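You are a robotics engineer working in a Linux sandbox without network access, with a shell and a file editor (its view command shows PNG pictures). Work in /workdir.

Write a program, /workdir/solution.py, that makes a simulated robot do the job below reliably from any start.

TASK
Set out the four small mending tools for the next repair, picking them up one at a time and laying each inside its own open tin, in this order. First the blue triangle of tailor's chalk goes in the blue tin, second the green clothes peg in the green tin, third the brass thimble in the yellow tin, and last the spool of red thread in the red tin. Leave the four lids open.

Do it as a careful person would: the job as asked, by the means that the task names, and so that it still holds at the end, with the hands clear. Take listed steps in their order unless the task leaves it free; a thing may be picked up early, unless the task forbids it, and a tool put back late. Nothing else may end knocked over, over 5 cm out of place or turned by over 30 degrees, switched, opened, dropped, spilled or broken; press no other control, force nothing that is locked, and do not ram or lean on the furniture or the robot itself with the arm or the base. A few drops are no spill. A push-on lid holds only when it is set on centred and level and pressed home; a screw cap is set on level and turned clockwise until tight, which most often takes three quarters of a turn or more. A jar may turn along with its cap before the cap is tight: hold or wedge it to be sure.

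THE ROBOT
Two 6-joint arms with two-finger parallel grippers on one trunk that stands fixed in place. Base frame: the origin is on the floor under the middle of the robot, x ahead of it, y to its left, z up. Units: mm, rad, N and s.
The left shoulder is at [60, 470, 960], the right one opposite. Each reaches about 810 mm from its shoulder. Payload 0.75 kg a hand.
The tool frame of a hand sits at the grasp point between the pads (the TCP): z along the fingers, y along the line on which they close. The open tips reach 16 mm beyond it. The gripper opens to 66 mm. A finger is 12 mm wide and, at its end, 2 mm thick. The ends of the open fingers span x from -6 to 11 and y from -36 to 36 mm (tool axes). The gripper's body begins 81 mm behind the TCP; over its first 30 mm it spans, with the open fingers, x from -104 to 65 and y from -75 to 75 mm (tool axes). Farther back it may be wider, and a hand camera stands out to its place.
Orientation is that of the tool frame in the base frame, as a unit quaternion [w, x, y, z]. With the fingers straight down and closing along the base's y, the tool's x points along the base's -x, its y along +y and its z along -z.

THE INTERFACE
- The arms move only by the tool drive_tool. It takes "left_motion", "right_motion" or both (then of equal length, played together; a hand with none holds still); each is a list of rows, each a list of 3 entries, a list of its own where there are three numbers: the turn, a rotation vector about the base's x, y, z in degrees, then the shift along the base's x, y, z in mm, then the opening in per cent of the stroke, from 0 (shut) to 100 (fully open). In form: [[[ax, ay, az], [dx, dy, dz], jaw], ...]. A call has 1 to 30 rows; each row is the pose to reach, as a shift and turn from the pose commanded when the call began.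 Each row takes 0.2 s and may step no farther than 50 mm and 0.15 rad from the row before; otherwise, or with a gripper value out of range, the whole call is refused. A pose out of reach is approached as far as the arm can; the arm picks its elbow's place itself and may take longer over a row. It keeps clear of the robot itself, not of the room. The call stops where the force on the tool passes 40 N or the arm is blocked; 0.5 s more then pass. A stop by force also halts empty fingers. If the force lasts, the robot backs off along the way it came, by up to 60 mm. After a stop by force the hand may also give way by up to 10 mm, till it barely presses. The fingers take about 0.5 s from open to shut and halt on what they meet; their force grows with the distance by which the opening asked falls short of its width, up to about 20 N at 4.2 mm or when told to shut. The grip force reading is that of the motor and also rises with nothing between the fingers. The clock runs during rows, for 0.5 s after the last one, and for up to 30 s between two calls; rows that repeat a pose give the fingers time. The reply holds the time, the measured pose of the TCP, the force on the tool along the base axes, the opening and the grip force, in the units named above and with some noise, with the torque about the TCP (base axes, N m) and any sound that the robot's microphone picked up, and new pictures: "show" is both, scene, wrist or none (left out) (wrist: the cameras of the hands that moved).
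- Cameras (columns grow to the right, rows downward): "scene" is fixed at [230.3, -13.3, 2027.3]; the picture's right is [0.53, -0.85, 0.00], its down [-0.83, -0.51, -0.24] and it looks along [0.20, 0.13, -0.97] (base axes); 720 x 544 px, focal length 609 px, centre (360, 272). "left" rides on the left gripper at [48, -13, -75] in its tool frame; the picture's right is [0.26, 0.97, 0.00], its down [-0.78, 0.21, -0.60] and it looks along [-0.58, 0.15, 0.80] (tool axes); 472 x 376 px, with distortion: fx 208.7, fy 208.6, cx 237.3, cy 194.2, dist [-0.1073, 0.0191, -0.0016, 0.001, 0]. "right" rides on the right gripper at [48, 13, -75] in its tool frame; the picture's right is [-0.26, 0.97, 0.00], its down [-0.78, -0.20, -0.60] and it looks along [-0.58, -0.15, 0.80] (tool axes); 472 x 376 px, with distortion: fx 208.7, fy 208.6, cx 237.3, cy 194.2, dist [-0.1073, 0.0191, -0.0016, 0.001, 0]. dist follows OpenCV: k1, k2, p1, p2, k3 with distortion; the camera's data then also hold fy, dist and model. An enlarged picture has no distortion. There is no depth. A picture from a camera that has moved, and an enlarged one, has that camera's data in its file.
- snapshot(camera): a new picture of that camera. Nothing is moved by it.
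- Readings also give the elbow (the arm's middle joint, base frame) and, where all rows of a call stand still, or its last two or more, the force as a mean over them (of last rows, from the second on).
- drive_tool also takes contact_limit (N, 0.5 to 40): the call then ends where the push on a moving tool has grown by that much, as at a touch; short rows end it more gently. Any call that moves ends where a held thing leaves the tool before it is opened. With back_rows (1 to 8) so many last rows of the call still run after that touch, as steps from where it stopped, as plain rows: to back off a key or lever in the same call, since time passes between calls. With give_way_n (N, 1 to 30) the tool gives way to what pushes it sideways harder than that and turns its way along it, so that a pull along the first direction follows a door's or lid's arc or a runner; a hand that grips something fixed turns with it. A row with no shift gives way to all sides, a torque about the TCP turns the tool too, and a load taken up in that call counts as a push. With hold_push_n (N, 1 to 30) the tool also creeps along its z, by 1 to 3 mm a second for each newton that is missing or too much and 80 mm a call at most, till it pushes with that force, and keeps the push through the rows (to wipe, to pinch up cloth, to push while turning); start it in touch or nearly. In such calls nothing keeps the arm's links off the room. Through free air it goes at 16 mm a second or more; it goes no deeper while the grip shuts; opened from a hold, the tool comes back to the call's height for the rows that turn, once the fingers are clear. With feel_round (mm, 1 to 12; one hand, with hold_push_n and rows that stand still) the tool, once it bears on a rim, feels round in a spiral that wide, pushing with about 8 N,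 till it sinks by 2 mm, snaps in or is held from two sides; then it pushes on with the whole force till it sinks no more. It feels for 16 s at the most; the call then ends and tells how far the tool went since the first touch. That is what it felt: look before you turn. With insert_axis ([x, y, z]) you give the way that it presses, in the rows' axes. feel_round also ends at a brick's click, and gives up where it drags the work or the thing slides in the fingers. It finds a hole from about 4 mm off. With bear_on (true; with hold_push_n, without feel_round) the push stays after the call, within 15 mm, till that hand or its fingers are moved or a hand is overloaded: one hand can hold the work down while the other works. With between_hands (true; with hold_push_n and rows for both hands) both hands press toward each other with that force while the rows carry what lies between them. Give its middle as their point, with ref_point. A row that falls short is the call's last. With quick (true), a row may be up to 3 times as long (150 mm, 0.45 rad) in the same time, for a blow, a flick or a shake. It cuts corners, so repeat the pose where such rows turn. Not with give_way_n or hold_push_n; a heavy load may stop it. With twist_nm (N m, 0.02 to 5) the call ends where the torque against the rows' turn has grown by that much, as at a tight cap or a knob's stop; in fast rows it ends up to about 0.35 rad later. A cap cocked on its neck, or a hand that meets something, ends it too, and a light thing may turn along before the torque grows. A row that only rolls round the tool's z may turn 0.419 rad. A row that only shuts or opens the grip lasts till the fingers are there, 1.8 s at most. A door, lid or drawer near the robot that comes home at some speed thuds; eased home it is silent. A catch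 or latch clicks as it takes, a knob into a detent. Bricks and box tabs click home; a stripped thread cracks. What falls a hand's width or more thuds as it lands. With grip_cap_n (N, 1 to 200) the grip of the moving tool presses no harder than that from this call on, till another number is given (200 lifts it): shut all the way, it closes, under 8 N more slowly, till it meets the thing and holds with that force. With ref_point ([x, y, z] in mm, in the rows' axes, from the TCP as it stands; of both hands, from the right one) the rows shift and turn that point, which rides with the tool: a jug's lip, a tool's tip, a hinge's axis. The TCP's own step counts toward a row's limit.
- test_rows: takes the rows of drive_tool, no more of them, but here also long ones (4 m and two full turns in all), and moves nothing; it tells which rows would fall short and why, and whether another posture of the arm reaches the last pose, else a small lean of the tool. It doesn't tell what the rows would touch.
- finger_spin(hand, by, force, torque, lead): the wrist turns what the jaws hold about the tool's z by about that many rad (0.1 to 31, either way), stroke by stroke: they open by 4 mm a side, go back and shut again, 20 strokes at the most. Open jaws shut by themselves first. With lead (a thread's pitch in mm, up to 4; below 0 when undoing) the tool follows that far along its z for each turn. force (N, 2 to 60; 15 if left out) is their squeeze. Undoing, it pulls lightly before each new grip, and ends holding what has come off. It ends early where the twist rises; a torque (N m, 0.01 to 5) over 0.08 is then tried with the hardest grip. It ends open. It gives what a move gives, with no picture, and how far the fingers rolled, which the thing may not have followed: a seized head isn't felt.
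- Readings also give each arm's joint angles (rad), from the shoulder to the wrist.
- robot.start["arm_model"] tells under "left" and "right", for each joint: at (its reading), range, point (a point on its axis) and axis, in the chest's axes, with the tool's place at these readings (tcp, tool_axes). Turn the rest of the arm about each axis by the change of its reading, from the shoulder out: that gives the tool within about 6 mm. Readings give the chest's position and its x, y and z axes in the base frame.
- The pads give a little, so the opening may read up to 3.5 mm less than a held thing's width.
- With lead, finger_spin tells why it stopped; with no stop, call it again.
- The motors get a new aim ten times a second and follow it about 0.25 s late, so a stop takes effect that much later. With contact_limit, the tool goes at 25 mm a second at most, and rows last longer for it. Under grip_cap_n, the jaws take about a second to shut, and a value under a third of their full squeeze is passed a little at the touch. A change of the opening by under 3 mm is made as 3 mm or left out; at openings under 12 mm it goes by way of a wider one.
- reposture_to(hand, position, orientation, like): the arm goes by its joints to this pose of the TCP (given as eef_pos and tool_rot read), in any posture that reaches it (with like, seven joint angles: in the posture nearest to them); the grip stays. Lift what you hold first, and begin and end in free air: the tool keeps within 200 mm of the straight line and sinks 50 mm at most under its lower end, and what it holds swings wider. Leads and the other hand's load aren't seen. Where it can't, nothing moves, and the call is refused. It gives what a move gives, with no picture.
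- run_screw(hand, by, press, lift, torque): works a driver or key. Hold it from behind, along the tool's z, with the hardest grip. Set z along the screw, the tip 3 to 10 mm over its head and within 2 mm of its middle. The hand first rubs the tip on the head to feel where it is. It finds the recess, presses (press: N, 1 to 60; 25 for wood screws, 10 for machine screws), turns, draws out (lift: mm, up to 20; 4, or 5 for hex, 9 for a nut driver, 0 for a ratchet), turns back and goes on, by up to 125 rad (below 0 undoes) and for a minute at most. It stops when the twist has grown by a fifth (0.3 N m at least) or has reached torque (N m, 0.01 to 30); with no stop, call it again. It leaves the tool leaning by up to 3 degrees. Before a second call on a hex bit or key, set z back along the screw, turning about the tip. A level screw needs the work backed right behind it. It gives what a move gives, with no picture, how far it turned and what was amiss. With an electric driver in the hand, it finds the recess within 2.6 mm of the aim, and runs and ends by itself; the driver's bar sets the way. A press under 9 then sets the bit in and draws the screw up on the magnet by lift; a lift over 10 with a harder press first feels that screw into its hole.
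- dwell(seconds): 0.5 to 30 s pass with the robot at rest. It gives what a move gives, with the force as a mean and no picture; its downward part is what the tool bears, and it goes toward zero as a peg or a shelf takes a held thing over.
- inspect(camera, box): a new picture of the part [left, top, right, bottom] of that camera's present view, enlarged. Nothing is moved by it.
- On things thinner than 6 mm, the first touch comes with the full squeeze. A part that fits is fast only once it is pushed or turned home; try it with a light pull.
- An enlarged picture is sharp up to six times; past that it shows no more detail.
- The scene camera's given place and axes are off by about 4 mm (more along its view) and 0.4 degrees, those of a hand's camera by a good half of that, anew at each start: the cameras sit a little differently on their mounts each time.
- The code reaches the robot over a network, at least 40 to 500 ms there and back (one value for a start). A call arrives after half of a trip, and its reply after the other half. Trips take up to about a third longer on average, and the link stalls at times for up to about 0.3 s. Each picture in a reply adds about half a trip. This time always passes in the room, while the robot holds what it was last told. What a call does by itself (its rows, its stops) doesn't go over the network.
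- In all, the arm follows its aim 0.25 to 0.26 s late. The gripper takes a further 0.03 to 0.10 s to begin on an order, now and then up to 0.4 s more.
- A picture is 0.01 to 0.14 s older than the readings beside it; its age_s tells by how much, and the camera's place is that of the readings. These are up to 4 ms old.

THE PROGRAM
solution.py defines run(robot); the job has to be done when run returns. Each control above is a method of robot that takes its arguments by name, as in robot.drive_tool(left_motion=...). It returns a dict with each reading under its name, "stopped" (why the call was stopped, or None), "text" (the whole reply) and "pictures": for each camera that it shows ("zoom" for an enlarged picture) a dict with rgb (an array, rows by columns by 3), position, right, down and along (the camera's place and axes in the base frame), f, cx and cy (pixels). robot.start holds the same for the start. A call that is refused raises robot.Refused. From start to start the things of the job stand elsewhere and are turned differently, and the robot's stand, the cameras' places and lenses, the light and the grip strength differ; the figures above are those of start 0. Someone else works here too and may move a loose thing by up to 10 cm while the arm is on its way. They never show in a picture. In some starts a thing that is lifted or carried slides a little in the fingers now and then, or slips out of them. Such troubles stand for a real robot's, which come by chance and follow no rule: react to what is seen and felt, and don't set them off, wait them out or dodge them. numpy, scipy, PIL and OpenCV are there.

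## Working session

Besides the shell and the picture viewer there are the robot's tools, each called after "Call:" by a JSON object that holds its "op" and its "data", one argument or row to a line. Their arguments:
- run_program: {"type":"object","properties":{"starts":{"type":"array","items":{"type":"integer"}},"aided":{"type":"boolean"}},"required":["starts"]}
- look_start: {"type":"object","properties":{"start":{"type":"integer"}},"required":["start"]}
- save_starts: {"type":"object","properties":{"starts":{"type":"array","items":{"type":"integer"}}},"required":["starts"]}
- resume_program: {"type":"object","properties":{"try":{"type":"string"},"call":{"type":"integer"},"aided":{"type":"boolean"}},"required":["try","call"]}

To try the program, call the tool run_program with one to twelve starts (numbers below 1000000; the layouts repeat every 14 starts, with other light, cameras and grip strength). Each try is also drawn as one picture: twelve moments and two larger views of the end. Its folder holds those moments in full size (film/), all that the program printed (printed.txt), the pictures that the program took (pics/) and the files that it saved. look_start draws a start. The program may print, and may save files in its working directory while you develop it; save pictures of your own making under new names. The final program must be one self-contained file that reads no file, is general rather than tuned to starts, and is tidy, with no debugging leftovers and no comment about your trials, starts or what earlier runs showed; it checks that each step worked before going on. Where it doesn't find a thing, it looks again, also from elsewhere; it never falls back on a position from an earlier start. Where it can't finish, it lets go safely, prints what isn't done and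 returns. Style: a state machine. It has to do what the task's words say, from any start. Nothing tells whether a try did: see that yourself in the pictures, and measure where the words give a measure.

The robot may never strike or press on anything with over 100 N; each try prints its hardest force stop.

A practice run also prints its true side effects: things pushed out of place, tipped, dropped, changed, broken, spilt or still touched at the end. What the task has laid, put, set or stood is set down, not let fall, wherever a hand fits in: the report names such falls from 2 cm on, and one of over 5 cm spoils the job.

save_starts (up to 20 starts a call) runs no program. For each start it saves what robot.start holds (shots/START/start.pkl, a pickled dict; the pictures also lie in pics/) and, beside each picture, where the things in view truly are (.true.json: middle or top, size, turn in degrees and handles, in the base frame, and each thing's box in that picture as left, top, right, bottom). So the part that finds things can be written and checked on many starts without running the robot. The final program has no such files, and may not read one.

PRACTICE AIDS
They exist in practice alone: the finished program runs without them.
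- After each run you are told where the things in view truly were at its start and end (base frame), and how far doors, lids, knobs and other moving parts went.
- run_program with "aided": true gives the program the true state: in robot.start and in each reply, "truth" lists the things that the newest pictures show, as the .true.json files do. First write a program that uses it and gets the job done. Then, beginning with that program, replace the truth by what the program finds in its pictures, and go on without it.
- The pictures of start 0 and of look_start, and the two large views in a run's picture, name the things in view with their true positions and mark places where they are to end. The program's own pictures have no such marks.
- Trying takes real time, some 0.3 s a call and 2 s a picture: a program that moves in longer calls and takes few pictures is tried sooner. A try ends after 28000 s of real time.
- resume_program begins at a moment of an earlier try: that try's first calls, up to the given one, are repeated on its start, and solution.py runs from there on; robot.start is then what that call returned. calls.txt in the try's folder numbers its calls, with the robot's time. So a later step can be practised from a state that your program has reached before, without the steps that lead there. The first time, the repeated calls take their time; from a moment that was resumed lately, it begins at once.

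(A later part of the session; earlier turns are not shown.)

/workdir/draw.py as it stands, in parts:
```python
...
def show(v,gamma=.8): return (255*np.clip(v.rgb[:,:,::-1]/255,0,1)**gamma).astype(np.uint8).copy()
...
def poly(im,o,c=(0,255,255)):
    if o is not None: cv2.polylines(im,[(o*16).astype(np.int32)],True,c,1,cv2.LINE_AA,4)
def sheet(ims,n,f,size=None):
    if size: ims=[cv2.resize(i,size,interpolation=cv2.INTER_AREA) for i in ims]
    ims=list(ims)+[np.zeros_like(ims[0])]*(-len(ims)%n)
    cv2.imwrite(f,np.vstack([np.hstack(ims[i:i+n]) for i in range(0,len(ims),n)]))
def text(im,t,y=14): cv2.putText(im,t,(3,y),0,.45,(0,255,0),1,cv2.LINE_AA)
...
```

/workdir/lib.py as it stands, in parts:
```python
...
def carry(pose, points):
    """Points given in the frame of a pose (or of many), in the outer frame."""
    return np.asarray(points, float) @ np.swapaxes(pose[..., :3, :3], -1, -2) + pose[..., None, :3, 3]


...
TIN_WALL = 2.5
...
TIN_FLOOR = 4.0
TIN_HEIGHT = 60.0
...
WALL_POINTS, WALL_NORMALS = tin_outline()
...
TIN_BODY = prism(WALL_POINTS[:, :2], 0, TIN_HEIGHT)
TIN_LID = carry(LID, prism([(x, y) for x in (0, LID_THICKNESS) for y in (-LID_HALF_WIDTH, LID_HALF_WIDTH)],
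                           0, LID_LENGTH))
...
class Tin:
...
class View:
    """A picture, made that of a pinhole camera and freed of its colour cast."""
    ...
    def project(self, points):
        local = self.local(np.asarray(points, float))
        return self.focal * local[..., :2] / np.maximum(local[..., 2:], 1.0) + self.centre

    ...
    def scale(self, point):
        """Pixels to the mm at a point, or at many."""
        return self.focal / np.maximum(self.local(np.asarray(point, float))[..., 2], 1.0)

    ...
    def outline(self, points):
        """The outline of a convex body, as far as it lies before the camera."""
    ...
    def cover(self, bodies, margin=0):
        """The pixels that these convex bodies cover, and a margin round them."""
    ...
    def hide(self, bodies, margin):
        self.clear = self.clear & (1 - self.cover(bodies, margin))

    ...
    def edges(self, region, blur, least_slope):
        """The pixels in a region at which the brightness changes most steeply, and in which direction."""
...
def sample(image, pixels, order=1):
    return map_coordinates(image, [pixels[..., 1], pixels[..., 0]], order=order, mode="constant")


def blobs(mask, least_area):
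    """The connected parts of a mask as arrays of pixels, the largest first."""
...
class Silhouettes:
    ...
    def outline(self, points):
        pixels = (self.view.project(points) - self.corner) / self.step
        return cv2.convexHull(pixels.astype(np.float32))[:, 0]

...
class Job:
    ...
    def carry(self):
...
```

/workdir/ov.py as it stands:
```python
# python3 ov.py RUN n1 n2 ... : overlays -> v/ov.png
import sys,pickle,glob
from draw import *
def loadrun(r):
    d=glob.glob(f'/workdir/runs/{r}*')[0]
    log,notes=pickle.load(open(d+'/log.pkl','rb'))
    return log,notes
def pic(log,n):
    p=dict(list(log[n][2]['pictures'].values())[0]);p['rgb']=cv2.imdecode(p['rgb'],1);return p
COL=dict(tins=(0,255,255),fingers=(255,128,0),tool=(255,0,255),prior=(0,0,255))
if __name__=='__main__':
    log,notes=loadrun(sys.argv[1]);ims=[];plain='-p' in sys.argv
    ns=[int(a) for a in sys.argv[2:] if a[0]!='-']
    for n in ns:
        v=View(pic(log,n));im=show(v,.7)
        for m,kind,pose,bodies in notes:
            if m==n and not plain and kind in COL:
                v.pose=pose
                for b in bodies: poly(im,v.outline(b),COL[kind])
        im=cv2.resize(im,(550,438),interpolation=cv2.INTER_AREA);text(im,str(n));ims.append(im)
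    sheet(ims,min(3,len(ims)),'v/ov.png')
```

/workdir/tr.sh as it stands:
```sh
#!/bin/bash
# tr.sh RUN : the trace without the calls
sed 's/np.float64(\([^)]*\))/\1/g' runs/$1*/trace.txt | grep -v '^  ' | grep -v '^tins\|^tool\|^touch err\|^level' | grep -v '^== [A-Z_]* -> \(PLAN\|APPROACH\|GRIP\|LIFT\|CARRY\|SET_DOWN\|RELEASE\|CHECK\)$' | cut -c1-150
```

Call:
{"op": "run_program", "data": {
  "starts": [16,24,25,23,55],
  "aided": true
}}

```text
start 16: the program ran to its end; ended at 490 s after 404 calls; force stops 0; side effects: none; picture: runs/012_start16/film.png
truly, at the start (base frame, mm): tailors chalk middle [401.0, 179.0, 928.0], turned 148.0 degrees; blue hinged tin top [535.0, 160.0, 929.0], turned -90.0 degrees; clothes peg middle [439.0, -3.0, 930.0], turned 82.0 degrees; green hinged tin top [535.0, 0.0, 929.0], turned -90.0 degrees; thimble middle [425.0, -150.0, 935.0], turned -90.0 degrees; yellow hinged tin top [535.0, -160.0, 929.0], turned -90.0 degrees; thread spool middle [425.0, -280.0, 947.0], turned -90.0 degrees; red hinged tin top [535.0, -320.0, 929.0], turned -90.0 degrees; rechargeable cell middle [461.0, 591.0, 932.0], turned -96.0 degrees; peg leg ag middle [447.0, -8.0, 930.0], turned to -0.0 degrees (shut 0.0, open 17.0); rechargeable cell middle [512.0, 591.0, 932.0], turned -89.0 degrees; yellow hinged tin middle [535.0, -160.0, 955.0], turned -90.0 degrees; yellow hinged tin lid middle [597.0, -160.0, 1031.0], turned to 105.0 degrees (shut 0.0, open 105.0); green hinged tin middle [535.0, 0.0, 955.0], turned -90.0 degrees; green hinged tin lid middle [597.0, 0.0, 1031.0], turned to 105.0 degrees (shut 0.0, open 105.0); red hinged tin middle [535.0, -320.0, 955.0], turned -90.0 degrees
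truly, at the end (base frame, mm): tailors chalk middle [534.0, 160.0, 932.0], turned 124.0 degrees; blue hinged tin top [536.0, 159.0, 929.0], turned -90.0 degrees; clothes peg middle [534.0, -4.0, 931.0], turned 169.0 degrees; green hinged tin top [529.0, -1.0, 929.0], turned -91.0 degrees; thimble middle [544.0, -162.0, 939.0], turned -80.0 degrees; yellow hinged tin top [536.0, -156.0, 929.0], turned -90.0 degrees; thread spool middle [539.0, -316.0, 942.0], turned -93.0 degrees; red hinged tin top [537.0, -317.0, 929.0], turned -90.0 degrees; red hinged tin middle [537.0, -317.0, 955.0], turned -90.0 degrees; red hinged tin lid middle [599.0, -317.0, 1031.0], turned to 105.0 degrees (shut 0.0, open 105.0)
truly, parts that move: peg leg ag turns from 0 (shut) to 17 (open) degrees: -0 at the start, -0 to -0 on the way, -0 at the end; yellow hinged tin lid turns from 0 (shut) to 105 (open) degrees: 105 at the start, 105 to 105 on the way, 105 at the end; green hinged tin lid turns from 0 (shut) to 105 (open) degrees: 105 at the start, 105 to 105 on the way, 105 at the end; red hinged tin lid turns from 0 (shut) to 105 (open) degrees: 105 at the start, 104.9 to 105 on the way, 105 at the end; blue hinged tin lid turns from 0 (shut) to 105 (open) degrees: 105 at the start, 105 to 105 on the way, 105 at the end; cells drawer slides from 0 (shut) to 460 (open) mm: 0 at the start, 0 to 0 on the way, 0 at the end; peg leg cj turns from 0 (shut) to 17 (open) degrees: -0 at the start, -0 to -0 on the way, -0 at the end; peg leg cm turns from 0 (shut) to 17 (open) degrees: -0 at the start, -0 to -0 on the way, -0 at the end
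DROP blue carry [417.3 167.8 1029.7 y-172.9 l1.3,-11.8]
CARRY: dropped
DROP green lift [436.8 -17.7 996.5 y83.9 l-23.2,-6.1]
LIFT: dropped
DROP brass lift [418.1 -151.0 1002.4 y185.7 l1.3,-16.0]
LIFT: dropped
DROP spool carry [434.2 -316.6 1035.9 y178.7 l0.4,-11.7]
CARRY: dropped
calls 405 cpu 54

start 24: the program ran to its end; ended at 824 s after 553 calls; force stops 0; side effects: none; picture: runs/012_start24/film.png
truly, at the start (base frame, mm): tailors chalk middle [366.0, 266.0, 928.0], turned -50.0 degrees; blue hinged tin top [485.0, 210.0, 929.0], turned -90.0 degrees; clothes peg middle [367.0, 40.0, 930.0], turned -86.0 degrees; green hinged tin top [485.0, 50.0, 929.0], turned -90.0 degrees; thimble middle [375.0, -100.0, 935.0], turned -90.0 degrees; yellow hinged tin top [485.0, -110.0, 929.0], turned -90.0 degrees; thread spool middle [375.0, -230.0, 947.0], turned -90.0 degrees; red hinged tin top [485.0, -270.0, 929.0], turned -90.0 degrees; peg leg ag middle [359.0, 43.0, 930.0], turned to -0.0 degrees (shut 0.0, open 17.0); yellow hinged tin middle [485.0, -110.0, 955.0], turned -90.0 degrees; yellow hinged tin lid middle [547.0, -110.0, 1031.0], turned to 105.0 degrees (shut 0.0, open 105.0); rechargeable cell middle [462.0, 641.0, 932.0], turned -89.0 degrees; red hinged tin middle [485.0, -270.0, 955.0], turned -90.0 degrees; red hinged tin lid middle [547.0, -270.0, 1031.0], turned to 105.0 degrees (shut 0.0, open 105.0); green hinged tin middle [485.0, 50.0, 955.0], turned -90.0 degrees; green hinged tin lid middle [547.0, 50.0, 1031.0], turned to 105.0 degrees (shut 0.0, open 105.0)
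truly, at the end (base frame, mm): tailors chalk middle [500.0, 207.0, 932.0], turned -116.0 degrees; blue hinged tin top [485.0, 210.0, 929.0], turned -90.0 degrees; clothes peg middle [431.0, -8.0, 927.0], turned -95.0 degrees; green hinged tin top [496.0, 50.0, 929.0], turned -85.0 degrees; thimble middle [499.0, -113.0, 939.0], turned -81.0 degrees; yellow hinged tin top [486.0, -106.0, 929.0], turned -90.0 degrees; thread spool middle [488.0, -264.0, 942.0], turned 54.0 degrees; red hinged tin top [481.0, -273.0, 929.0], turned -92.0 degrees; red hinged tin lid middle [543.0, -275.0, 1031.0], turned to 105.0 degrees (shut 0.0, open 105.0); red hinged tin middle [481.0, -273.0, 955.0], turned -92.0 degrees; yellow duster middle [482.0, -862.0, 926.0], its own corners [[364.0, -781.0, 926.0], [399.0, -975.0, 926.0], [595.0, -940.0, 926.0], [559.0, -746.0, 926.0]], 100% lying open
truly, parts that move: peg leg ag turns from 0 (shut) to 17 (open) degrees: -0 at the start, -0 to -0 on the way, -0 at the end; yellow hinged tin lid turns from 0 (shut) to 105 (open) degrees: 105 at the start, 105 to 105 on the way, 105 at the end; red hinged tin lid turns from 0 (shut) to 105 (open) degrees: 105 at the start, 104.9 to 105 on the way, 105 at the end; green hinged tin lid turns from 0 (shut) to 105 (open) degrees: 105 at the start, 104.9 to 105 on the way, 105 at the end; blue hinged tin lid turns from 0 (shut) to 105 (open) degrees: 105 at the start, 105 to 105 on the way, 105 at the end; cells drawer slides from 0 (shut) to 460 (open) mm: 0 at the start, 0 to 0 on the way, 0 at the end; peg leg cm turns from 0 (shut) to 17 (open) degrees: -0 at the start, -0 to -0 on the way, -0 at the end; peg leg cj turns from 0 (shut) to 17 (open) degrees: -0 at the start, -0 to -0 on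 the way, -0 at the end
DROP blue align [462.0 210.9 1010.5 y-177.7 l6.2,-10.0]
ALIGN: dropped
DROP green carry [396.9 44.2 1023.9 y-152.1 l-5.1,-14.2]
CARRY: dropped
GRIP: the jaws did not close on the tool as planned
GRIP: the jaws did not close on the tool as planned
GRIP: the jaws did not close on the tool as planned
GRIP: the tool has been moved
GRIP: the tool has been moved
GRIP: the tool has been moved
GRIP: the tool has been moved
GRIP: the tool has been moved
GRIP: the tool has been moved
DROP brass lift [384.4 -110.6 990.9 y186.1 l0.7,-15.6]
LIFT: dropped
DROP spool align [443.0 -279.3 1039.9 y178.9 l1.1,-13.7]
ALIGN: dropped
slid [-7.6  0.  -3.6] [ 0. 30. -0.]
Not done: the clothes peg was not seen in the green tin.
calls 554 cpu 102

start 25: the program ran to its end; ended at 513 s after 332 calls; force stops 0; side effects: table spool on the floor; table spool was dropped, not set down; picture: runs/012_start25/film.png
truly, at the start (base frame, mm): tailors chalk middle [336.0, 331.0, 928.0], turned 66.0 degrees; blue hinged tin top [435.0, 260.0, 929.0], turned -90.0 degrees; clothes peg middle [303.0, 93.0, 930.0], turned 87.0 degrees; green hinged tin top [435.0, 100.0, 929.0], turned -90.0 degrees; thimble middle [325.0, -50.0, 935.0], turned -90.0 degrees; yellow hinged tin top [435.0, -60.0, 929.0], turned -90.0 degrees; thread spool middle [325.0, -180.0, 947.0], turned -90.0 degrees; red hinged tin top [435.0, -220.0, 929.0], turned -90.0 degrees; peg leg ag middle [311.0, 90.0, 930.0], turned to -0.0 degrees (shut 0.0, open 17.0); yellow hinged tin lid middle [497.0, -60.0, 1031.0], turned to 105.0 degrees (shut 0.0, open 105.0); green hinged tin lid middle [497.0, 100.0, 1031.0], turned to 105.0 degrees (shut 0.0, open 105.0); green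 hinged tin middle [435.0, 100.0, 955.0], turned -90.0 degrees; yellow hinged tin middle [435.0, -60.0, 955.0], turned -90.0 degrees; red hinged tin lid middle [497.0, -220.0, 1031.0], turned to 105.0 degrees (shut 0.0, open 105.0); red hinged tin middle [435.0, -220.0, 955.0], turned -90.0 degrees; blue hinged tin lid middle [497.0, 260.0, 1031.0], turned to 105.0 degrees (shut 0.0, open 105.0)
truly, at the end (base frame, mm): tailors chalk middle [451.0, 286.0, 932.0], turned 74.0 degrees; blue hinged tin top [435.0, 260.0, 929.0], turned -90.0 degrees; clothes peg middle [435.0, 93.0, 934.0], turned 179.0 degrees; green hinged tin top [437.0, 95.0, 929.0], turned -90.0 degrees; thimble middle [439.0, -60.0, 937.0], turned 65.0 degrees; yellow hinged tin top [435.0, -60.0, 929.0], turned -90.0 degrees; red hinged tin top [435.0, -220.0, 929.0], turned -90.0 degrees; rechargeable cell middle [361.0, 691.0, 932.0], turned -96.0 degrees; rechargeable cell middle [412.0, 691.0, 932.0], turned -89.0 degrees; yellow duster middle [432.0, -812.0, 926.0], its own corners [[314.0, -731.0, 926.0], [349.0, -925.0, 926.0], [545.0, -890.0, 926.0], [509.0, -696.0, 926.0]], 100% lying open; measuring jug middle [610.0, -687.0, 983.0], turned -120.0 degrees; leak alarm switch middle [428.0, 850.0, 958.0], turned to -0.0 degrees (shut 0.0, open 36.0); leak alarm middle [383.0, 850.0, 938.0], turned -90.0 degrees; blue hinged tin lid middle [497.0, 260.0, 1031.0], turned to 105.0 degrees (shut 0.0, open 105.0); card laundry ticket middle [560.0, 410.0, 925.0], turned -90.0 degrees; red hinged tin lid middle [497.0, -220.0, 1031.0], turned to 104.9 degrees (shut 0.0, open 105.0)
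truly, parts that move: peg leg ag turns from 0 (shut) to 17 (open) degrees: -0 at the start, -0 to -0 on the way, -0 at the end; yellow hinged tin lid turns from 0 (shut) to 105 (open) degrees: 105 at the start, 105 to 105 on the way, 105 at the end; green hinged tin lid turns from 0 (shut) to 105 (open) degrees: 105 at the start, 105 to 105 on the way, 105 at the end; red hinged tin lid turns from 0 (shut) to 105 (open) degrees: 105 at the start, 104.9 to 105 on the way, 104.9 at the end; blue hinged tin lid turns from 0 (shut) to 105 (open) degrees: 105 at the start, 105 to 105 on the way, 105 at the end; leak alarm switch turns from 0 (shut) to 36 (open) degrees: -0 at the start, -0 to -0 on the way, -0 at the end
DROP blue lift [340.3 332.4 985.0 y126.5 l-9.3,-6.5]
LIFT: dropped
slid [ 0.   0.  -1.5] [0. 0. 0.]
SET_DOWN: stopped in row 1 (left hand): the held thing left the tool; the commanded pose is now the measured one
DROP green carry [315.9 88.7 1018.0 y-40.5 l-3.1,-2.3]
CARRY: dropped
DROP brass carry [334.6 -57.8 1008.9 y173.0 l-2.4,-17.4]
CARRY: dropped
slid [2.9 0.  4.7] [-0. 30.  0.]
DROP spool align [406.8 -226.4 1033.6 y180.6 l1.1,-13.0]
ALIGN: dropped
calls 333 cpu 67

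start 23: the program ran to its end; ended at 559 s after 395 calls; force stops 0; side effects: none; picture: runs/012_start23/film.png
truly, at the start (base frame, mm): tailors chalk middle [239.0, 150.0, 928.0], turned 169.0 degrees; blue hinged tin top [385.0, 210.0, 929.0], turned -90.0 degrees; clothes peg middle [279.0, 40.0, 930.0], turned -90.0 degrees; green hinged tin top [385.0, 50.0, 929.0], turned -90.0 degrees; thimble middle [275.0, -100.0, 935.0], turned -90.0 degrees; yellow hinged tin top [385.0, -110.0, 929.0], turned -90.0 degrees; thread spool middle [284.0, -227.0, 947.0], turned -168.0 degrees; red hinged tin top [385.0, -270.0, 929.0], turned -90.0 degrees; green hinged tin lid middle [447.0, 50.0, 1031.0], turned to 105.0 degrees (shut 0.0, open 105.0); yellow hinged tin lid middle [447.0, -110.0, 1031.0], turned to 105.0 degrees (shut 0.0, open 105.0); blue hinged tin lid middle [447.0, 210.0, 1031.0], turned to 105.0 degrees (shut 0.0, open 105.0); peg leg ag middle [271.0, 43.0, 930.0], turned to -0.0 degrees (shut 0.0, open 17.0); green hinged tin middle [385.0, 50.0, 955.0], turned -90.0 degrees; yellow hinged tin middle [385.0, -110.0, 955.0], turned -90.0 degrees; red hinged tin lid middle [447.0, -270.0, 1031.0], turned to 105.0 degrees (shut 0.0, open 105.0); blue hinged tin middle [385.0, 210.0, 955.0], turned -90.0 degrees
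truly, at the end (base frame, mm): tailors chalk middle [385.0, 207.0, 932.0], turned 124.0 degrees; blue hinged tin top [385.0, 208.0, 929.0], turned -90.0 degrees; clothes peg middle [388.0, 47.0, 931.0], turned -177.0 degrees; green hinged tin top [386.0, 44.0, 929.0], turned -90.0 degrees; thimble middle [396.0, -112.0, 937.0], turned -85.0 degrees; yellow hinged tin top [386.0, -106.0, 929.0], turned -90.0 degrees; thread spool middle [392.0, -273.0, 951.0], turned -154.0 degrees; red hinged tin top [385.0, -270.0, 929.0], turned -90.0 degrees; rechargeable cell middle [311.0, 641.0, 932.0], turned -96.0 degrees; rechargeable cell middle [361.0, 641.0, 932.0], turned -89.0 degrees; leak alarm switch middle [378.0, 800.0, 958.0], turned to -0.0 degrees (shut 0.0, open 36.0); leak alarm middle [333.0, 800.0, 938.0], turned -90.0 degrees; red hinged tin lid middle [447.0, -270.0, 1031.0], turned to 105.0 degrees (shut 0.0, open 105.0); card laundry ticket middle [510.0, 360.0, 925.0], turned -90.0 degrees; red hinged tin middle [385.0, -270.0, 955.0], turned -90.0 degrees; measuring jug middle [560.0, -737.0, 983.0], turned -120.0 degrees
truly, parts that move: green hinged tin lid turns from 0 (shut) to 105 (open) degrees: 105 at the start, 105 to 105 on the way, 105 at the end; yellow hinged tin lid turns from 0 (shut) to 105 (open) degrees: 105 at the start, 105 to 105 on the way, 105 at the end; blue hinged tin lid turns from 0 (shut) to 105 (open) degrees: 105 at the start, 105 to 105 on the way, 105 at the end; peg leg ag turns from 0 (shut) to 17 (open) degrees: -0 at the start, -0 to -0 on the way, -0 at the end; red hinged tin lid turns from 0 (shut) to 105 (open) degrees: 105 at the start, 105 to 105 on the way, 105 at the end; leak alarm switch turns from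 0 (shut) to 36 (open) degrees: -0 at the start, -0 to -0 on the way, -0 at the end; peg leg ck turns from 0 (shut) to 17 (open) degrees: -0 at the start, -0 to -0 on the way, -0 at the end
DROP blue carry [255.2 184.1 1013.4 y-150.2 l7.4,-7.2]
CARRY: dropped
slid [-0.6  0.  -1.5] [0. 5. 0.]
DROP green align [365.2 60.0 1029.7 y-179.8 l4.4,-12.4]
ALIGN: dropped
DROP brass carry [292.9 -113.9 1029.8 y175.9 l-6.8,-15.2]
CARRY: dropped
DROP spool carry [289.7 -265.0 1036.9 y178.1 l0.5,-12.5]
CARRY: dropped
calls 396 cpu 54

start 55: the program ran to its end; ended at 516 s after 383 calls; force stops 0; side effects: table spool was dropped, not set down; picture: runs/012_start55/film.png
truly, at the start (base frame, mm): tailors chalk middle [347.0, 297.0, 928.0], turned -69.0 degrees; blue hinged tin top [435.0, 260.0, 929.0], turned -90.0 degrees; clothes peg middle [329.0, 90.0, 930.0], turned -90.0 degrees; green hinged tin top [435.0, 100.0, 929.0], turned -90.0 degrees; thimble middle [325.0, -50.0, 935.0], turned -90.0 degrees; yellow hinged tin top [435.0, -60.0, 929.0], turned -90.0 degrees; thread spool middle [325.0, -180.0, 947.0], turned -90.0 degrees; red hinged tin top [435.0, -220.0, 929.0], turned -90.0 degrees; peg leg ag middle [321.0, 93.0, 930.0], turned to -0.0 degrees (shut 0.0, open 17.0); green hinged tin lid middle [497.0, 100.0, 1031.0], turned to 105.0 degrees (shut 0.0, open 105.0); green hinged tin middle [435.0, 100.0, 955.0], turned -90.0 degrees; blue hinged tin lid middle [497.0, 260.0, 1031.0], turned to 105.0 degrees (shut 0.0, open 105.0); blue hinged tin middle [435.0, 260.0, 955.0], turned -90.0 degrees; red hinged tin lid middle [497.0, -220.0, 1031.0], turned to 105.0 degrees (shut 0.0, open 105.0); yellow hinged tin lid middle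 [497.0, -60.0, 1031.0], turned to 105.0 degrees (shut 0.0, open 105.0); yellow hinged tin middle [435.0, -60.0, 955.0], turned -90.0 degrees
truly, at the end (base frame, mm): tailors chalk middle [446.0, 271.0, 932.0], turned -61.0 degrees; blue hinged tin top [435.0, 260.0, 929.0], turned -90.0 degrees; clothes peg middle [435.0, 102.0, 934.0], turned -177.0 degrees; green hinged tin top [436.0, 94.0, 929.0], turned -90.0 degrees; thimble middle [454.0, -58.0, 939.0], turned -99.0 degrees; yellow hinged tin top [436.0, -57.0, 929.0], turned -90.0 degrees; thread spool middle [270.0, -704.0, 13.0], turned 7.0 degrees; red hinged tin top [435.0, -220.0, 929.0], turned -90.0 degrees; yellow duster middle [433.0, -811.0, 926.0], its own corners [[314.0, -731.0, 926.0], [349.0, -925.0, 926.0], [545.0, -890.0, 926.0], [510.0, -696.0, 926.0]], 100% lying open; blue hinged tin lid middle [497.0, 260.0, 1031.0], turned to 105.0 degrees (shut 0.0, open 105.0); measuring jug middle [610.0, -687.0, 983.0], turned -120.0 degrees; blue hinged tin middle [435.0, 260.0, 955.0], turned -90.0 degrees; detergent cup middle [650.0, -530.0, 958.0], turned -90.0 degrees; red hinged tin lid middle [497.0, -220.0, 1031.0], turned to 105.0 degrees (shut 0.0, open 105.0); red hinged tin middle [435.0, -220.0, 955.0], turned -90.0 degrees
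truly, parts that move: peg leg ag turns from 0 (shut) to 17 (open) degrees: -0 at the start, -0 to -0 on the way, -0 at the end; green hinged tin lid turns from 0 (shut) to 105 (open) degrees: 105 at the start, 105 to 105 on the way, 105 at the end; blue hinged tin lid turns from 0 (shut) to 105 (open) degrees: 105 at the start, 105 to 105 on the way, 105 at the end; red hinged tin lid turns from 0 (shut) to 105 (open) degrees: 105 at the start, 105 to 105 on the way, 105 at the end; yellow hinged tin lid turns from 0 (shut) to 105 (open) degrees: 105 at the start, 105 to 105 on the way, 105 at the end; leak alarm switch turns from 0 (shut) to 36 (open) degrees: -0 at the start, -0 to -0 on the way, -0 at the end; peg leg cm turns from 0 (shut) to 17 (open) degrees: -0 at the start, -0 to -0 on the way, -0 at the end; peg leg cj turns from 0 (shut) to 17 (open) degrees: -0 at the start, -0 to -0 on the way, -0 at the end
DROP blue lift [335.1 299.5 966.6 y-188.1 l-1.3,-13.2]
LIFT: dropped
DROP green align [386.6 109.9 1025.4 y-181.1 l6.9,-9.7]
ALIGN: dropped
DROP brass lift [323.1 -40.3 974.7 y188.2 l2.4,-16.1]
LIFT: dropped
DROP spool align [409.0 -218.1 1033.8 y179.3 l0.9,-12.6]
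ALIGN: dropped
APPROACH: the tool does not lie as it did
APPROACH: the tool does not lie as it did
APPROACH: the tool does not lie as it did
APPROACH: the tool does not lie as it did
APPROACH: the tool does not lie as it did
APPROACH: the tool does not lie as it did
APPROACH: the tool does not lie as it did
APPROACH: the tool does not lie as it did
APPROACH: the tool does not lie as it did
Not done: the thread spool was not seen in the red tin.
calls 384 cpu 96
```

```bash
cd /workdir; grep -n -B34 -A8 '^!! set_down' runs/012_start25/trace.txt | sed 's/np.float64(\([^)]*\))/\1/g' | cut -c1-165; ./tr.sh 012_start25 | tail -12; grep -n 'lies_in red' -B3 runs/012_start25/trace.txt | cut -c1-120
```

```text
113-  58 l t97 8 [-0.4, -0.2, -0.1] [-0.1, -0.8, 61.0] -> [351.1, 342.1, 1017.0] F [1.1, 0.3, -9.3] o 37.1   
114-== LIFT -> CARRY
115-  59 l t102 20 [21.1, -13.3, -139.4] [-6.0, -36.8, 6.4] -> [343.0, 306.2, 1030.6] F [-9.1, 5.6, -6.2] o 37.1   
116-  60 l t107 20 [25.2, 2.9, -139.3] [-15.9, -33.3, 4.1] -> [328.9, 274.9, 1036.1] F [-7.2, 8.9, -5.0] o 37.1   
117-  61 l t109 3 [4.7, 1.7, -20.7] [-1.7, -3.9, 0.8] -> [326.8, 270.2, 1036.9] F [-8.4, 9.2, -7.2] o 37.1   
118-  62 snapshot {'camera': 'left'}
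119-  align {'b': (47, 0.79), 'g': (27, 1.0)}
120-tins ['blue', 'green'] err [-11.9 -5.0 -3.2 | -3.9 0.7 3.2] sd [0.9 1.8 2.2 | 0.9 0.5 0.3] mount [-2.  1.  5.] at [320.5 269.1 1018.7 y-178.1 l4.1,-10.0]
121-== CARRY -> ALIGN
122-  63 l t111 4 [0.1, 0.7, -0.7] [102.7, -5.4, -7.5] -> [429.5, 261.1, 1027.0] F [-12.2, 8.6, -6.4] o 37.1   
123-  64 snapshot {'camera': 'left'}
124-SLID [ 0.   0.  -1.5] [0. 0. 0.]
125-  align {'b': (70, 0.79), 'g': (25, 0.8)}
126-tins ['blue', 'green'] err [-11.3 -4.0 -3.2 | -3.9 0.6 3.2] sd [0.5 1.0 0.5 | 0.8 0.7 0.2] mount [-2.  1.  5.] at [425.2 259.7 1008.2 y-179.0 l4.0,-9.4]
127-  65 l t113 1 [2.2, -0.6, 1.2] [-2.0, 6.4, 2.4] -> [431.2, 266.5, 1028.7] F [5.6, -3.6, 1.5] o 37.1   
128-  66 snapshot {'camera': 'left'}
129-  align {'b': (71, 0.75), 'g': (21, 0.71)}
130-tins ['blue', 'green'] err [-11.3 -4.0 -3.6 | -3.8 0.6 3.2] sd [0.5 0.8 0.5 | 0.6 0.6 0.2] mount [-2.  1.  5.] at [425.6 267.1 1009.8 y-178.0 l6.5,-9.7]
131-  67 l t115 2 [-0.1, 0.0, -0.0] [-2.4, -0.2, -12.0] -> [427.5, 266.7, 1016.4] F [10.1, -6.3, 5.0] o 37.1   
132-  68 l t116 1 [-0.3, -0.4, -0.1] [1.1, 1.6, -3.8] -> [427.4, 267.2, 1011.7] F [9.3, -7.2, 4.0] o 37.1   
133-  69 snapshot {'camera': 'left'}
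134-  align {'b': (67, 0.94), 'g': (10, 0.9)}
135-tins ['blue'] err [-11.7 -4.5 -3.7 | -3.7 0.5 2.7] sd [0.3 0.6 0.4 | 0.5 0.6 0.3] mount [-2.  1.  5.] at [421.3 267.3 992.4 y-178.5 l6.8,-9.5]
136-  70 l t117 1 [-0.0, 0.0, 0.0] [2.0, -0.4, -0.0] -> [428.1, 268.5, 1011.1] F [0.0, -0.3, -1.5] o 37.1   
137-== ALIGN -> SET_DOWN
138-  71 l t118 1 [-0.2, -0.4, 0.5] [1.1, 0.2, -10.0] -> [430.0, 268.8, 1004.1] F [7.6, -5.0, 4.1] o 37.1   
139-  72 l t119 1 [0.4, 0.1, 0.6] [-0.4, -0.2, -10.0] -> [429.5, 271.1, 995.7] F [5.1, -3.0, 5.6] o 37.1   
140-  73 l t120 1 [0.2, 0.6, 0.2] [0.8, -2.5, -9.9] -> [430.6, 268.5, 989.5] F [2.3, -0.9, 6.0] o 37.1   
141-  74 l t121 1 [0.1, 0.5, 0.5] [0.3, 0.2, -9.9] -> [430.3, 267.4, 980.3] F [2.4, -3.1, 6.0] o 37.1   
142-  75 l t122 1 [-0.0, -0.0, 0.2] [1.8, 1.7, -10.0] -> [431.7, 268.2, 969.0] F [2.4, -1.7, 6.1] o 37.1   
143-  76 l t123 1 [-0.2, 0.0, 0.2] [1.5, 1.3, -7.1] -> [433.5, 269.3, 961.9] F [1.4, -1.7, 5.8] o 37.1   
144-  77 l t124 1 [-0.2, 0.5, 0.2] [1.7, 0.6, -7.9] -> [435.2, 270.3, 953.6] F [2.7, -2.6, 5.8] o 33.3   
145-  78 l t126 1 [-0.2, 0.0, 0.0] [0.0, -0.2, -2.5] -> [434.9, 270.5, 952.6] F [-4.8, 4.1, -1.9] o 0.0 stopped in row 1 (left hand): the held thing left the tool; t
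146-!! touch_down stopped in row 1 (left hand): the held thing left the tool; the commanded pose is now the measured one
147:!! set_down stopped in row 1 (left hand): the held thing left the tool; the commanded pose is now the measured one
148-  79 l t127 1 [-0.0, 0.0, 0.0] [0.0, 0.0, 0.0] -> [434.9, 270.5, 952.6] F [-4.1, 2.5, -2.3] o 0.0   
149-  80 l t128 1 [-0.0, 0.0, 0.0] [0.0, 0.0, 8.0] -> [433.3, 271.6, 954.0] F [-6.2, 2.8, -6.7] o 0.0   
150-  81 l t129 1 [-0.5, -0.6, 0.0] [1.6, -1.1, 6.6] -> [434.9, 271.0, 958.1] F [-3.3, 1.9, -7.4] o 0.0   
151-  82 l t131 8 [-0.5, -1.7, 0.6] [-0.7, -0.6, 59.3] -> [437.0, 269.2, 1015.5] F [0.8, 0.3, -8.7] o 0.0   
152-== RECOVER -> SURVEY
153-  83 l t136 20 [-18.4, -13.5, 133.3] [-95.1, 197.2, 133.2] -> [348.9, 464.0, 1161.9] F [13.2, -1.6, 8.4] o 0.0   
154-  84 l t138 6 [-2.6, -0.9, 40.5] [-47.4, 96.8, 21.4] -> [300.2, 561.8, 1181.0] F [-0.2, -1.1, -8.9] o 0.0   
155-  85 snapshot {'camera': 'scene'}
sight spool#0 (317.7 -184.5 921.1) y0 m0.97 in hand [-7.6  2.1 32.4]
sight spool#0 (317.5 -183.9 921.1) y0 m0.97 in hand [-0.8  0.9 -0.4]
== CARRY -> ALIGN
DROP spool align [406.8 -226.4 1033.6 y180.6 l1.1,-13.0]
!! align dropped
== RECOVER -> SURVEY
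locate None
== SURVEY -> PEER
lies_in red False
lies_in red True
== PEER -> CLEAR
== CLEAR -> END
582-locate None
583-== SURVEY -> PEER
584-  327 inspect {'camera': 'scene', 'box': [155, 374, 332, 507]}
585:lies_in red False
--
588-  330 snapshot {'camera': 'right'}
589-  align {'y': (37, 0.78), 'r': (78, 0.92)}
590-tins ['yellow', 'red'] err [-12.4 -1.5 -3.8 | 5.5 3.0 -1.2] sd [0.4 0.6 0.6 | 0.4 0.5 0.2] mount [-2. -2.  1.] at [4
591:lies_in red True
```

```bash
cd /workdir && ./tr.sh 012_start24 | grep -A42 'DROP green'; grep -n 'inspect\|snapshot\|DROP' runs/012_start24/trace.txt | grep -A12 'DROP green' | cut -c1-80;  ./tr.sh 012_start55 | grep -A12 'DROP spool'; grep -n 'inspect\|snapshot\|DROP' runs/012_start55/trace.txt | grep -A6 'DROP spool' | cut -c1-80
```

```text
DROP green carry [396.9 44.2 1023.9 y-152.1 l-5.1,-14.2]
!! carry dropped
== RECOVER -> SURVEY
locate green#0 (431.6 -10.1 924.8) y73 m0.88
plan 1.0 c207 [-90.  11. -23.] 2.0 28.0 [494.5 42.5 1.1 y-181.6 l-10.6,-9.3]
plan -1.0 c220 [-90.  35. -13.] 1.0 28.0 [494.9 57.7 16.2 y-157.3 l24.7,-23.0]
sight green#0 (430.8 -11.6 924.8) y74 m0.94 in hand [-31.4   2.3 109.8]
sight green#0 (431.1 -11.7 924.8) y73 m0.96 in hand [ -6.  -24.6  81.5]
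sight green#0 (431.7 -11.2 924.8) y73 m0.94 in hand [-3.6 -9.3 17.1]
touched; off by [-1.6 0.2 -1.9 y-0.4 l-0.0,-0.0]
sight green#0 (431.4 -11.8 924.8) y72 m0.92 in hand [-1.4  0.9 -1.2]
!! grip the jaws did not close on the tool as planned
== RECOVER -> SURVEY
locate green#0 (441.6 -12.4 924.8) y88 m0.88
plan 1.0 c655 [90. -0. 24.] 1.0 28.0 [491.3 58.2 -0.1 y-179.9 l-0.6,-10.8]
plan -1.0 c677 [90. -6. 26.] 1.0 28.0 [490.6 56.7 2.6 y-168.6 l28.9,-13.9]
sight green#0 (440.9 -14.3 924.8) y88 m0.93 in hand [-43.4 -11.8 110.2]
sight green#0 (440.8 -14.4 924.8) y89 m0.92 in hand [ 1.5 21.5 86.3]
sight green#0 (441.3 -13.2 924.8) y89 m0.92 in hand [-1.9  6.9 16.9]
touched; off by [-0.6 0.1 0.7 y-0.1 l-0.2,-0.2]
sight green#0 (441.6 -13.6 924.8) y89 m0.89 in hand [-1.3  0.1  0.4]
!! grip the jaws did not close on the tool as planned
== RECOVER -> SURVEY
locate green#0 (448.1 -12.4 924.8) y92 m0.88
plan 1.0 c439 [-90.  -3. -24.] 2.0 28.0 [500.7 37.9 -0.0 y-180.1 l-14.8,-9.5]
plan -1.0 c508 [90. -1. 24.] 1.0 28.0 [495.9 55.7 4.8 y-164.5 l29.3,-14.3]
sight green#0 (447.8 -13.8 924.8) y93 m0.95 in hand [-30.5  10.1 112.6]
sight green#0 (447.6 -14.3 924.8) y93 m0.95 in hand [  8.6 -20.6  88. ]
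sight green#0 (446.8 -15.7 924.8) y93 m0.95 in hand [-1.1 -8.1 13.6]
touched; off by [-0.7 0.3 -3.7 y-0.3 l0.1,-0.0]
sight green#0 (448.1 -14.7 924.8) y92 m0.95 in hand [-1.3  1.  -0.3]
!! grip the jaws did not close on the tool as planned
== RECOVER -> SURVEY
locate green#0 (441.0 -15.2 924.8) y-97 m0.74
plan 1.0 c145 [ 90.  -6. -19.] 10.0 28.0 [494.3 39.1 6.4 y-178.5 l-16.2,-3.9]
plan -1.0 c187 [-90.  -2.  18.] 12.0 28.0 [514.0 52.1 -0.1 y-170.5 l27.2,-21.4]
sight green#0 (440.7 -15.9 924.8) y-96 m0.91 in hand [-45.4   3.8 108.1]
sight green#0 (440.4 -16.6 924.8) y-97 m0.84 in hand [ 17.4 -24.5  82.6]
!! sight_tool the tool has been moved
!! grip the tool has been moved
== RECOVER -> SURVEY
locate green#0 (441.0 -15.6 924.8) y-97 m0.75
plan 1.0 c145 [ 90.  -6. -19.] 10.0 28.0 [494.0 39.4 6.3 y-178.7 l-16.0,-3.6]
255:DROP green carry [396.9 44.2 1023.9 y-152.1 l-5.1,-14.2]
263:  145 snapshot {'camera': 'scene'}
265:  146 inspect {'camera': 'scene', 'box': [238, 242, 366, 339]}
272:  148 snapshot {'camera': 'left'}
278:  150 snapshot {'camera': 'left'}
290:  157 snapshot {'camera': 'left'}
304:  165 snapshot {'camera': 'left'}
321:  176 snapshot {'camera': 'scene'}
323:  177 inspect {'camera': 'scene', 'box': [232, 240, 360, 337]}
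330:  179 snapshot {'camera': 'left'}
336:  181 snapshot {'camera': 'left'}
348:  188 snapshot {'camera': 'left'}
361:  194 snapshot {'camera': 'left'}
DROP spool align [409.0 -218.1 1033.8 y179.3 l0.9,-12.6]
!! align dropped
== RECOVER -> SURVEY
locate spool#1 (236.1 -155.9 920.1) y90 m0.71
plan 1.0 c442 [ 90.  35. -19.] 0.0 39.0 [432.2 -246.4 21.1 y174.5 l-57.9,-34.4]
plan -1.0 c15 [-90.  10.  -4.] 0.0 50.0 [437.7 -220.0 -0.0 y175.0 l-8.4,-9.4]
!! sight_tool the tool does not lie as it did
!! approach the tool does not lie as it did
== RECOVER -> SURVEY
locate spool#1 (236.0 -161.1 920.1) y90 m0.72
plan 1.0 c472 [ 90.  35. -16.] 0.0 50.0 [427.6 -245.3 25.6 y161.0 l-55.3,-33.5]
plan -1.0 c15 [90. 10. -4.] 0.0 50.0 [437.6 -220.0 -0.3 y175.0 l-8.4,-9.3]
!! sight_tool the tool does not lie as it did
567:DROP spool align [409.0 -218.1 1033.8 y179.3 l0.9,-12.6]
575:  321 snapshot {'camera': 'scene'}
577:  322 inspect {'camera': 'scene', 'box': [229, 216, 361, 316]}
584:  324 snapshot {'camera': 'right'}
593:  328 snapshot {'camera': 'scene'}
595:  329 inspect {'camera': 'scene', 'box': [226, 220, 359, 320]}
602:  331 snapshot {'camera': 'right'}
```

```bash
cd /workdir && cat > t26.py <<'E'
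from ov import *
ims=[]
def base(r,n):
    log,notes=loadrun(r);v=View(pic(log,n));im=show(v,.65)
    for m,kind,pose,b in notes:
        if m!=n: continue
        v.pose=pose
        if kind=='fingers': v.hide(b,2)
        if kind=='tool': poly(im,v.outline(b[0]),(255,0,255))
        if kind.startswith('in:'):
            tin=Tin(kind[3:],b[0])
            floor, mouth = (v.cover([carry(tin.pose, WALL_POINTS - inset * WALL_NORMALS + (0, 0, height))]) for inset, height in ((TIN_WALL + 8, TIN_FLOOR), (TIN_WALL + 4, TIN_HEIGHT)))
            s=v.scale(tin.pose[:3,3]); px,_=v.edges(floor&mouth,max(1.4*s,1),.05/s)
            for p in px: im[p[1],p[0]]=(255,255,0)
            text(im,'%.0f'%(len(px)/s),30)
    text(im,f'{r} {n}');return cv2.resize(im,(560,440))
sheet([base('012_start25',330),base('012_start55',322),base('012_start55',324),base('012_start24',146),base('012_start24',165),base('012_start25',69)],3,'v/ov.png')
E
python3 t26.py; grep -A3 ' 165 snap' runs/012_start24/trace.txt | cut -c1-50 >/dev/null; grep -E '^  (16[0-9]|19[0-6]) ' runs/012_start24/trace.txt | cut -c1-140
```

```text
  160 l t232 1 [-0.1, -0.0, 0.0] [0.1, 0.1, -2.5] -> [416.9, -6.0, 948.0] F [12.8, -27.3, 9.4] o 27.4   
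  161 l t233 1 [-0.0, -0.0, 0.0] [0.0, 0.0, -2.5] -> [416.9, -5.9, 948.0] F [12.7, -26.7, 10.5] o 27.4   
  162 l t234 1 [0.0, 0.0, -0.0] [-0.0, 0.0, -2.5] -> [416.8, -5.8, 948.0] F [11.8, -26.4, 11.2] o 27.4   
  163 l t235 1 [-0.0, -0.0, 0.0] [-0.0, -0.0, -2.5] -> [416.8, -5.8, 948.0] F [11.7, -24.5, 14.3] o 27.4   
  164 l t236 1 [-0.0, -0.0, 0.0] [0.0, -0.0, 6.0] -> [416.0, -5.0, 948.1] F [-8.3, 14.6, -4.7] o 27.4   
  165 snapshot {'camera': 'left'}
  166 l t238 3 [0.0, 0.0, 0.0] [0.0, 0.0, 0.0] -> [416.8, -4.3, 951.2] F [-2.5, 4.5, -0.2] o 0.0   
  167 l t240 3 [0.0, 0.0, 0.0] [0.0, 0.0, 0.0] -> [417.0, -4.1, 951.2] F [6.7, -13.2, 4.7] o 28.1   
  168 l t241 1 [-0.0, 0.0, 0.0] [0.0, -0.0, 0.0] -> [416.9, -4.1, 951.0] F [5.9, -11.6, 3.6] o 28.1   
  169 l t242 1 [0.0, 0.0, -0.0] [0.0, -0.0, 8.0] -> [416.0, -3.3, 952.4] F [-10.4, 18.4, -7.0] o 28.1   
  190 l t278 1 [-0.2, -0.3, -0.3] [-0.4, -0.3, -3.6] -> [427.6, -4.4, 950.0] F [8.0, -14.2, 5.5] o 28.1   
  191 l t279 1 [-0.4, -0.2, -0.4] [-0.8, -1.5, -2.5] -> [427.7, -4.7, 947.9] F [11.0, -19.8, 11.2] o 28.1   
  192 l t280 1 [-0.3, 0.2, 0.2] [-0.9, -1.2, -2.5] -> [427.6, -4.8, 947.8] F [10.8, -18.6, 13.0] o 27.8   
  193 l t281 1 [-0.0, 0.0, 0.0] [0.0, 0.0, 6.0] -> [426.1, -5.7, 950.0] F [-10.8, 20.4, -5.9] o 28.1   
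  194 snapshot {'camera': 'left'}
  195 l t283 3 [0.0, 0.0, 0.0] [0.0, 0.0, 0.0] -> [425.7, -6.5, 950.8] F [-4.0, 8.1, -3.5] o 0.0   
  196 l t286 3 [0.0, 0.0, 0.0] [0.0, 0.0, 0.0] -> [426.0, -6.5, 950.8] F [8.3, -13.5, 3.8] o 28.1   
```

View /workdir/v/ov.png

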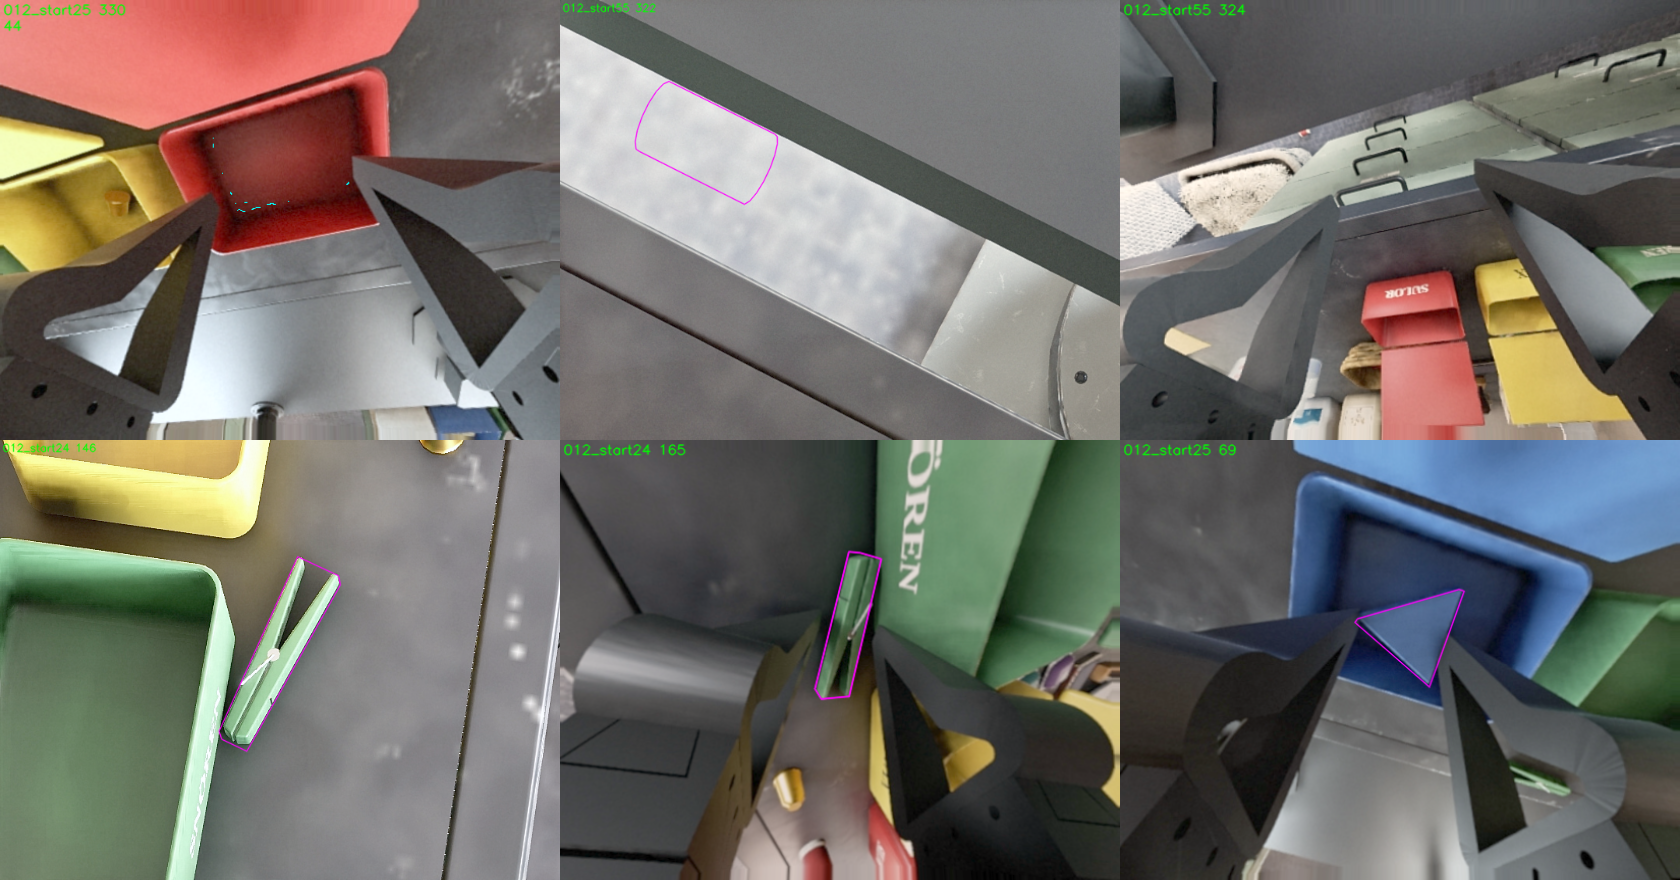

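```bash
cd /workdir && cat > t_in.py <<'E'
# in-tin measure for all tins in the CHECK/PEER views: full (tool already stowed) and empty ones
import lib,glob,re
from ov import *
def measure(view,tin,tins,inset,blur,thr,least):
    floor, mouth = (view.cover([carry(tin.pose, WALL_POINTS - i * WALL_NORMALS + (0, 0, h))]) for i, h in ((TIN_WALL + inset, TIN_FLOOR), (TIN_WALL + 4, TIN_HEIGHT)))
    s = view.scale(tin.pose[:3, 3]); lids = view.cover([carry(o.pose, TIN_LID) for o in tins], 12 * s)
    reg=floor & mouth & (1 - lids)
    px,_=view.edges(reg,max(blur*s,1),thr/s)
    m=np.zeros_like(reg);m[px[:,1],px[:,0]]=1
    return sum(len(b) for b in blobs(m,least*s))/s,(reg&view.clear).sum()/s/s
OPT=[(8,1.4,.05,0),(8,1.4,.05,10),(10,1.4,.05,10),(10,1.0,.07,10),(8,1.0,.08,8)]
P=[];E=[]
for d in sorted(sum((glob.glob(f'runs/{r}*') for r in sys.argv[1:]),[])):
    log,notes=loadrun(d[5:])
    last={}
    for m,k,pose,b in notes:
        if k.startswith('in:') and log[m][0]=='snapshot': last[k[3:]]=m
    for m in sorted({x[0] for x in notes if x[1]=='tins'}):
        N=[x for x in notes if x[0]==m];T=[x for x in N if x[1]=='tins'][-1]
        if len(T[3])!=8 or any(x[1]=='edges' for x in N): continue
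        v=View(pic(log,m));v.pose=T[2]
        for x in N:
            if x[1]=='fingers': v.hide(x[3],2)
        tins=[]
        for c,b in zip(('blue','green','yellow','red'),T[3][::2]):
            A=np.linalg.lstsq(np.c_[TIN_BODY,np.ones(len(b))],b,rcond=None)[0].T;tins.append(Tin(c,np.vstack([A,[0,0,0,1]])))
        for tin in tins:
            if tin.colour not in last: continue
            r=[measure(v,tin,tins,*o) for o in OPT]
            if m==last[tin.colour]: P.append((d[5:],m,tin.colour,[round(a[0]) for a in r]))
            elif m<last[tin.colour]-25 and r[0][1]>2500: E.append((d[5:],m,tin.colour,[round(a[0]) for a in r]))
print(len(P),len(E))
for p in sorted(P,key=lambda p:p[3][1])[:9]: print('full',p)
for p in sorted(E,key=lambda p:-p[3][1])[:9]: print('empty',p)
E
python3 t_in.py 009 012
```

```text
Still running in the background as job /tmp/bash_jobs.1000/e9f56d4dfcb9 (pid 4277).
```

```bash
cd /workdir && cat /tmp/bash_jobs.1000/e9f56d4dfcb9/stdout /tmp/bash_jobs.1000/e9f56d4dfcb9/stderr; top -bn1 | head -12 | tail -6; kill -- -$(cat /tmp/bash_jobs.1000/e9f56d4dfcb9/pid)
```

```text
  PID USER      PR  NI    VIRT    RES    SHR S  %CPU  %MEM     TIME+ COMMAND
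 4280 agent     20   0 1002528 535044  56420 R  84.1  13.1  20:49.26 python3.13
    1 root      10 -10   65416  13324   9996 S   0.0   0.3   0:50.72 process_a+
    2 root      20   0       0      0      0 S   0.0   0.0   0:00.00 kthreadd
    3 root      20   0       0      0      0 S   0.0   0.0   0:00.00 pool_work+
    4 root       0 -20       0      0      0 I   0.0   0.0   0:00.00 kworker/R+
```

```bash
cd /workdir && python3 - <<'E'
s=open('t_in.py').read()
s=s.replace("            if tin.colour not in last: continue\n","            if tin.colour not in last or not .7<v.scale(tin.pose[:3,3])<2.5 or (m!=last[tin.colour] and (m>=last[tin.colour]-25 or not sample(v.clear,v.project(tin.pose[:3,3])[None],0)[0])): continue\n")
open('t_in.py','w').write(s)
E
timeout 500 python3 t_in.py 009 012
```

```text
42 50
full ('012_start25', 330, 'red', [44, 0, 0, 0, 0])
full ('009_start9', 259, 'red', [166, 156, 156, 174, 174])
full ('009_start12', 243, 'red', [171, 158, 158, 156, 156])
full ('009_start7', 250, 'red', [190, 162, 162, 174, 172])
full ('012_start25', 293, 'yellow', [186, 162, 162, 177, 164])
full ('009_start7', 195, 'yellow', [176, 163, 163, 158, 114])
full ('009_start13', 256, 'red', [168, 168, 168, 183, 183])
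full ('009_start8', 246, 'red', [172, 169, 169, 180, 180])
full ('009_start5', 228, 'red', [181, 174, 174, 179, 179])
empty ('009_start8', 61, 'green', [107, 49, 34, 11, 18])
empty ('009_start8', 9, 'blue', [91, 27, 16, 28, 10])
empty ('012_start23', 101, 'green', [39, 24, 0, 0, 20])
empty ('012_start55', 86, 'green', [43, 13, 11, 11, 0])
empty ('009_start8', 69, 'green', [55, 12, 12, 0, 8])
empty ('009_start9', 73, 'green', [31, 11, 0, 0, 0])
empty ('009_start7', 64, 'green', [34, 10, 0, 0, 0])
empty ('009_start12', 9, 'blue', [6, 0, 0, 0, 0])
empty ('009_start12', 67, 'green', [15, 0, 0, 0, 0])
```

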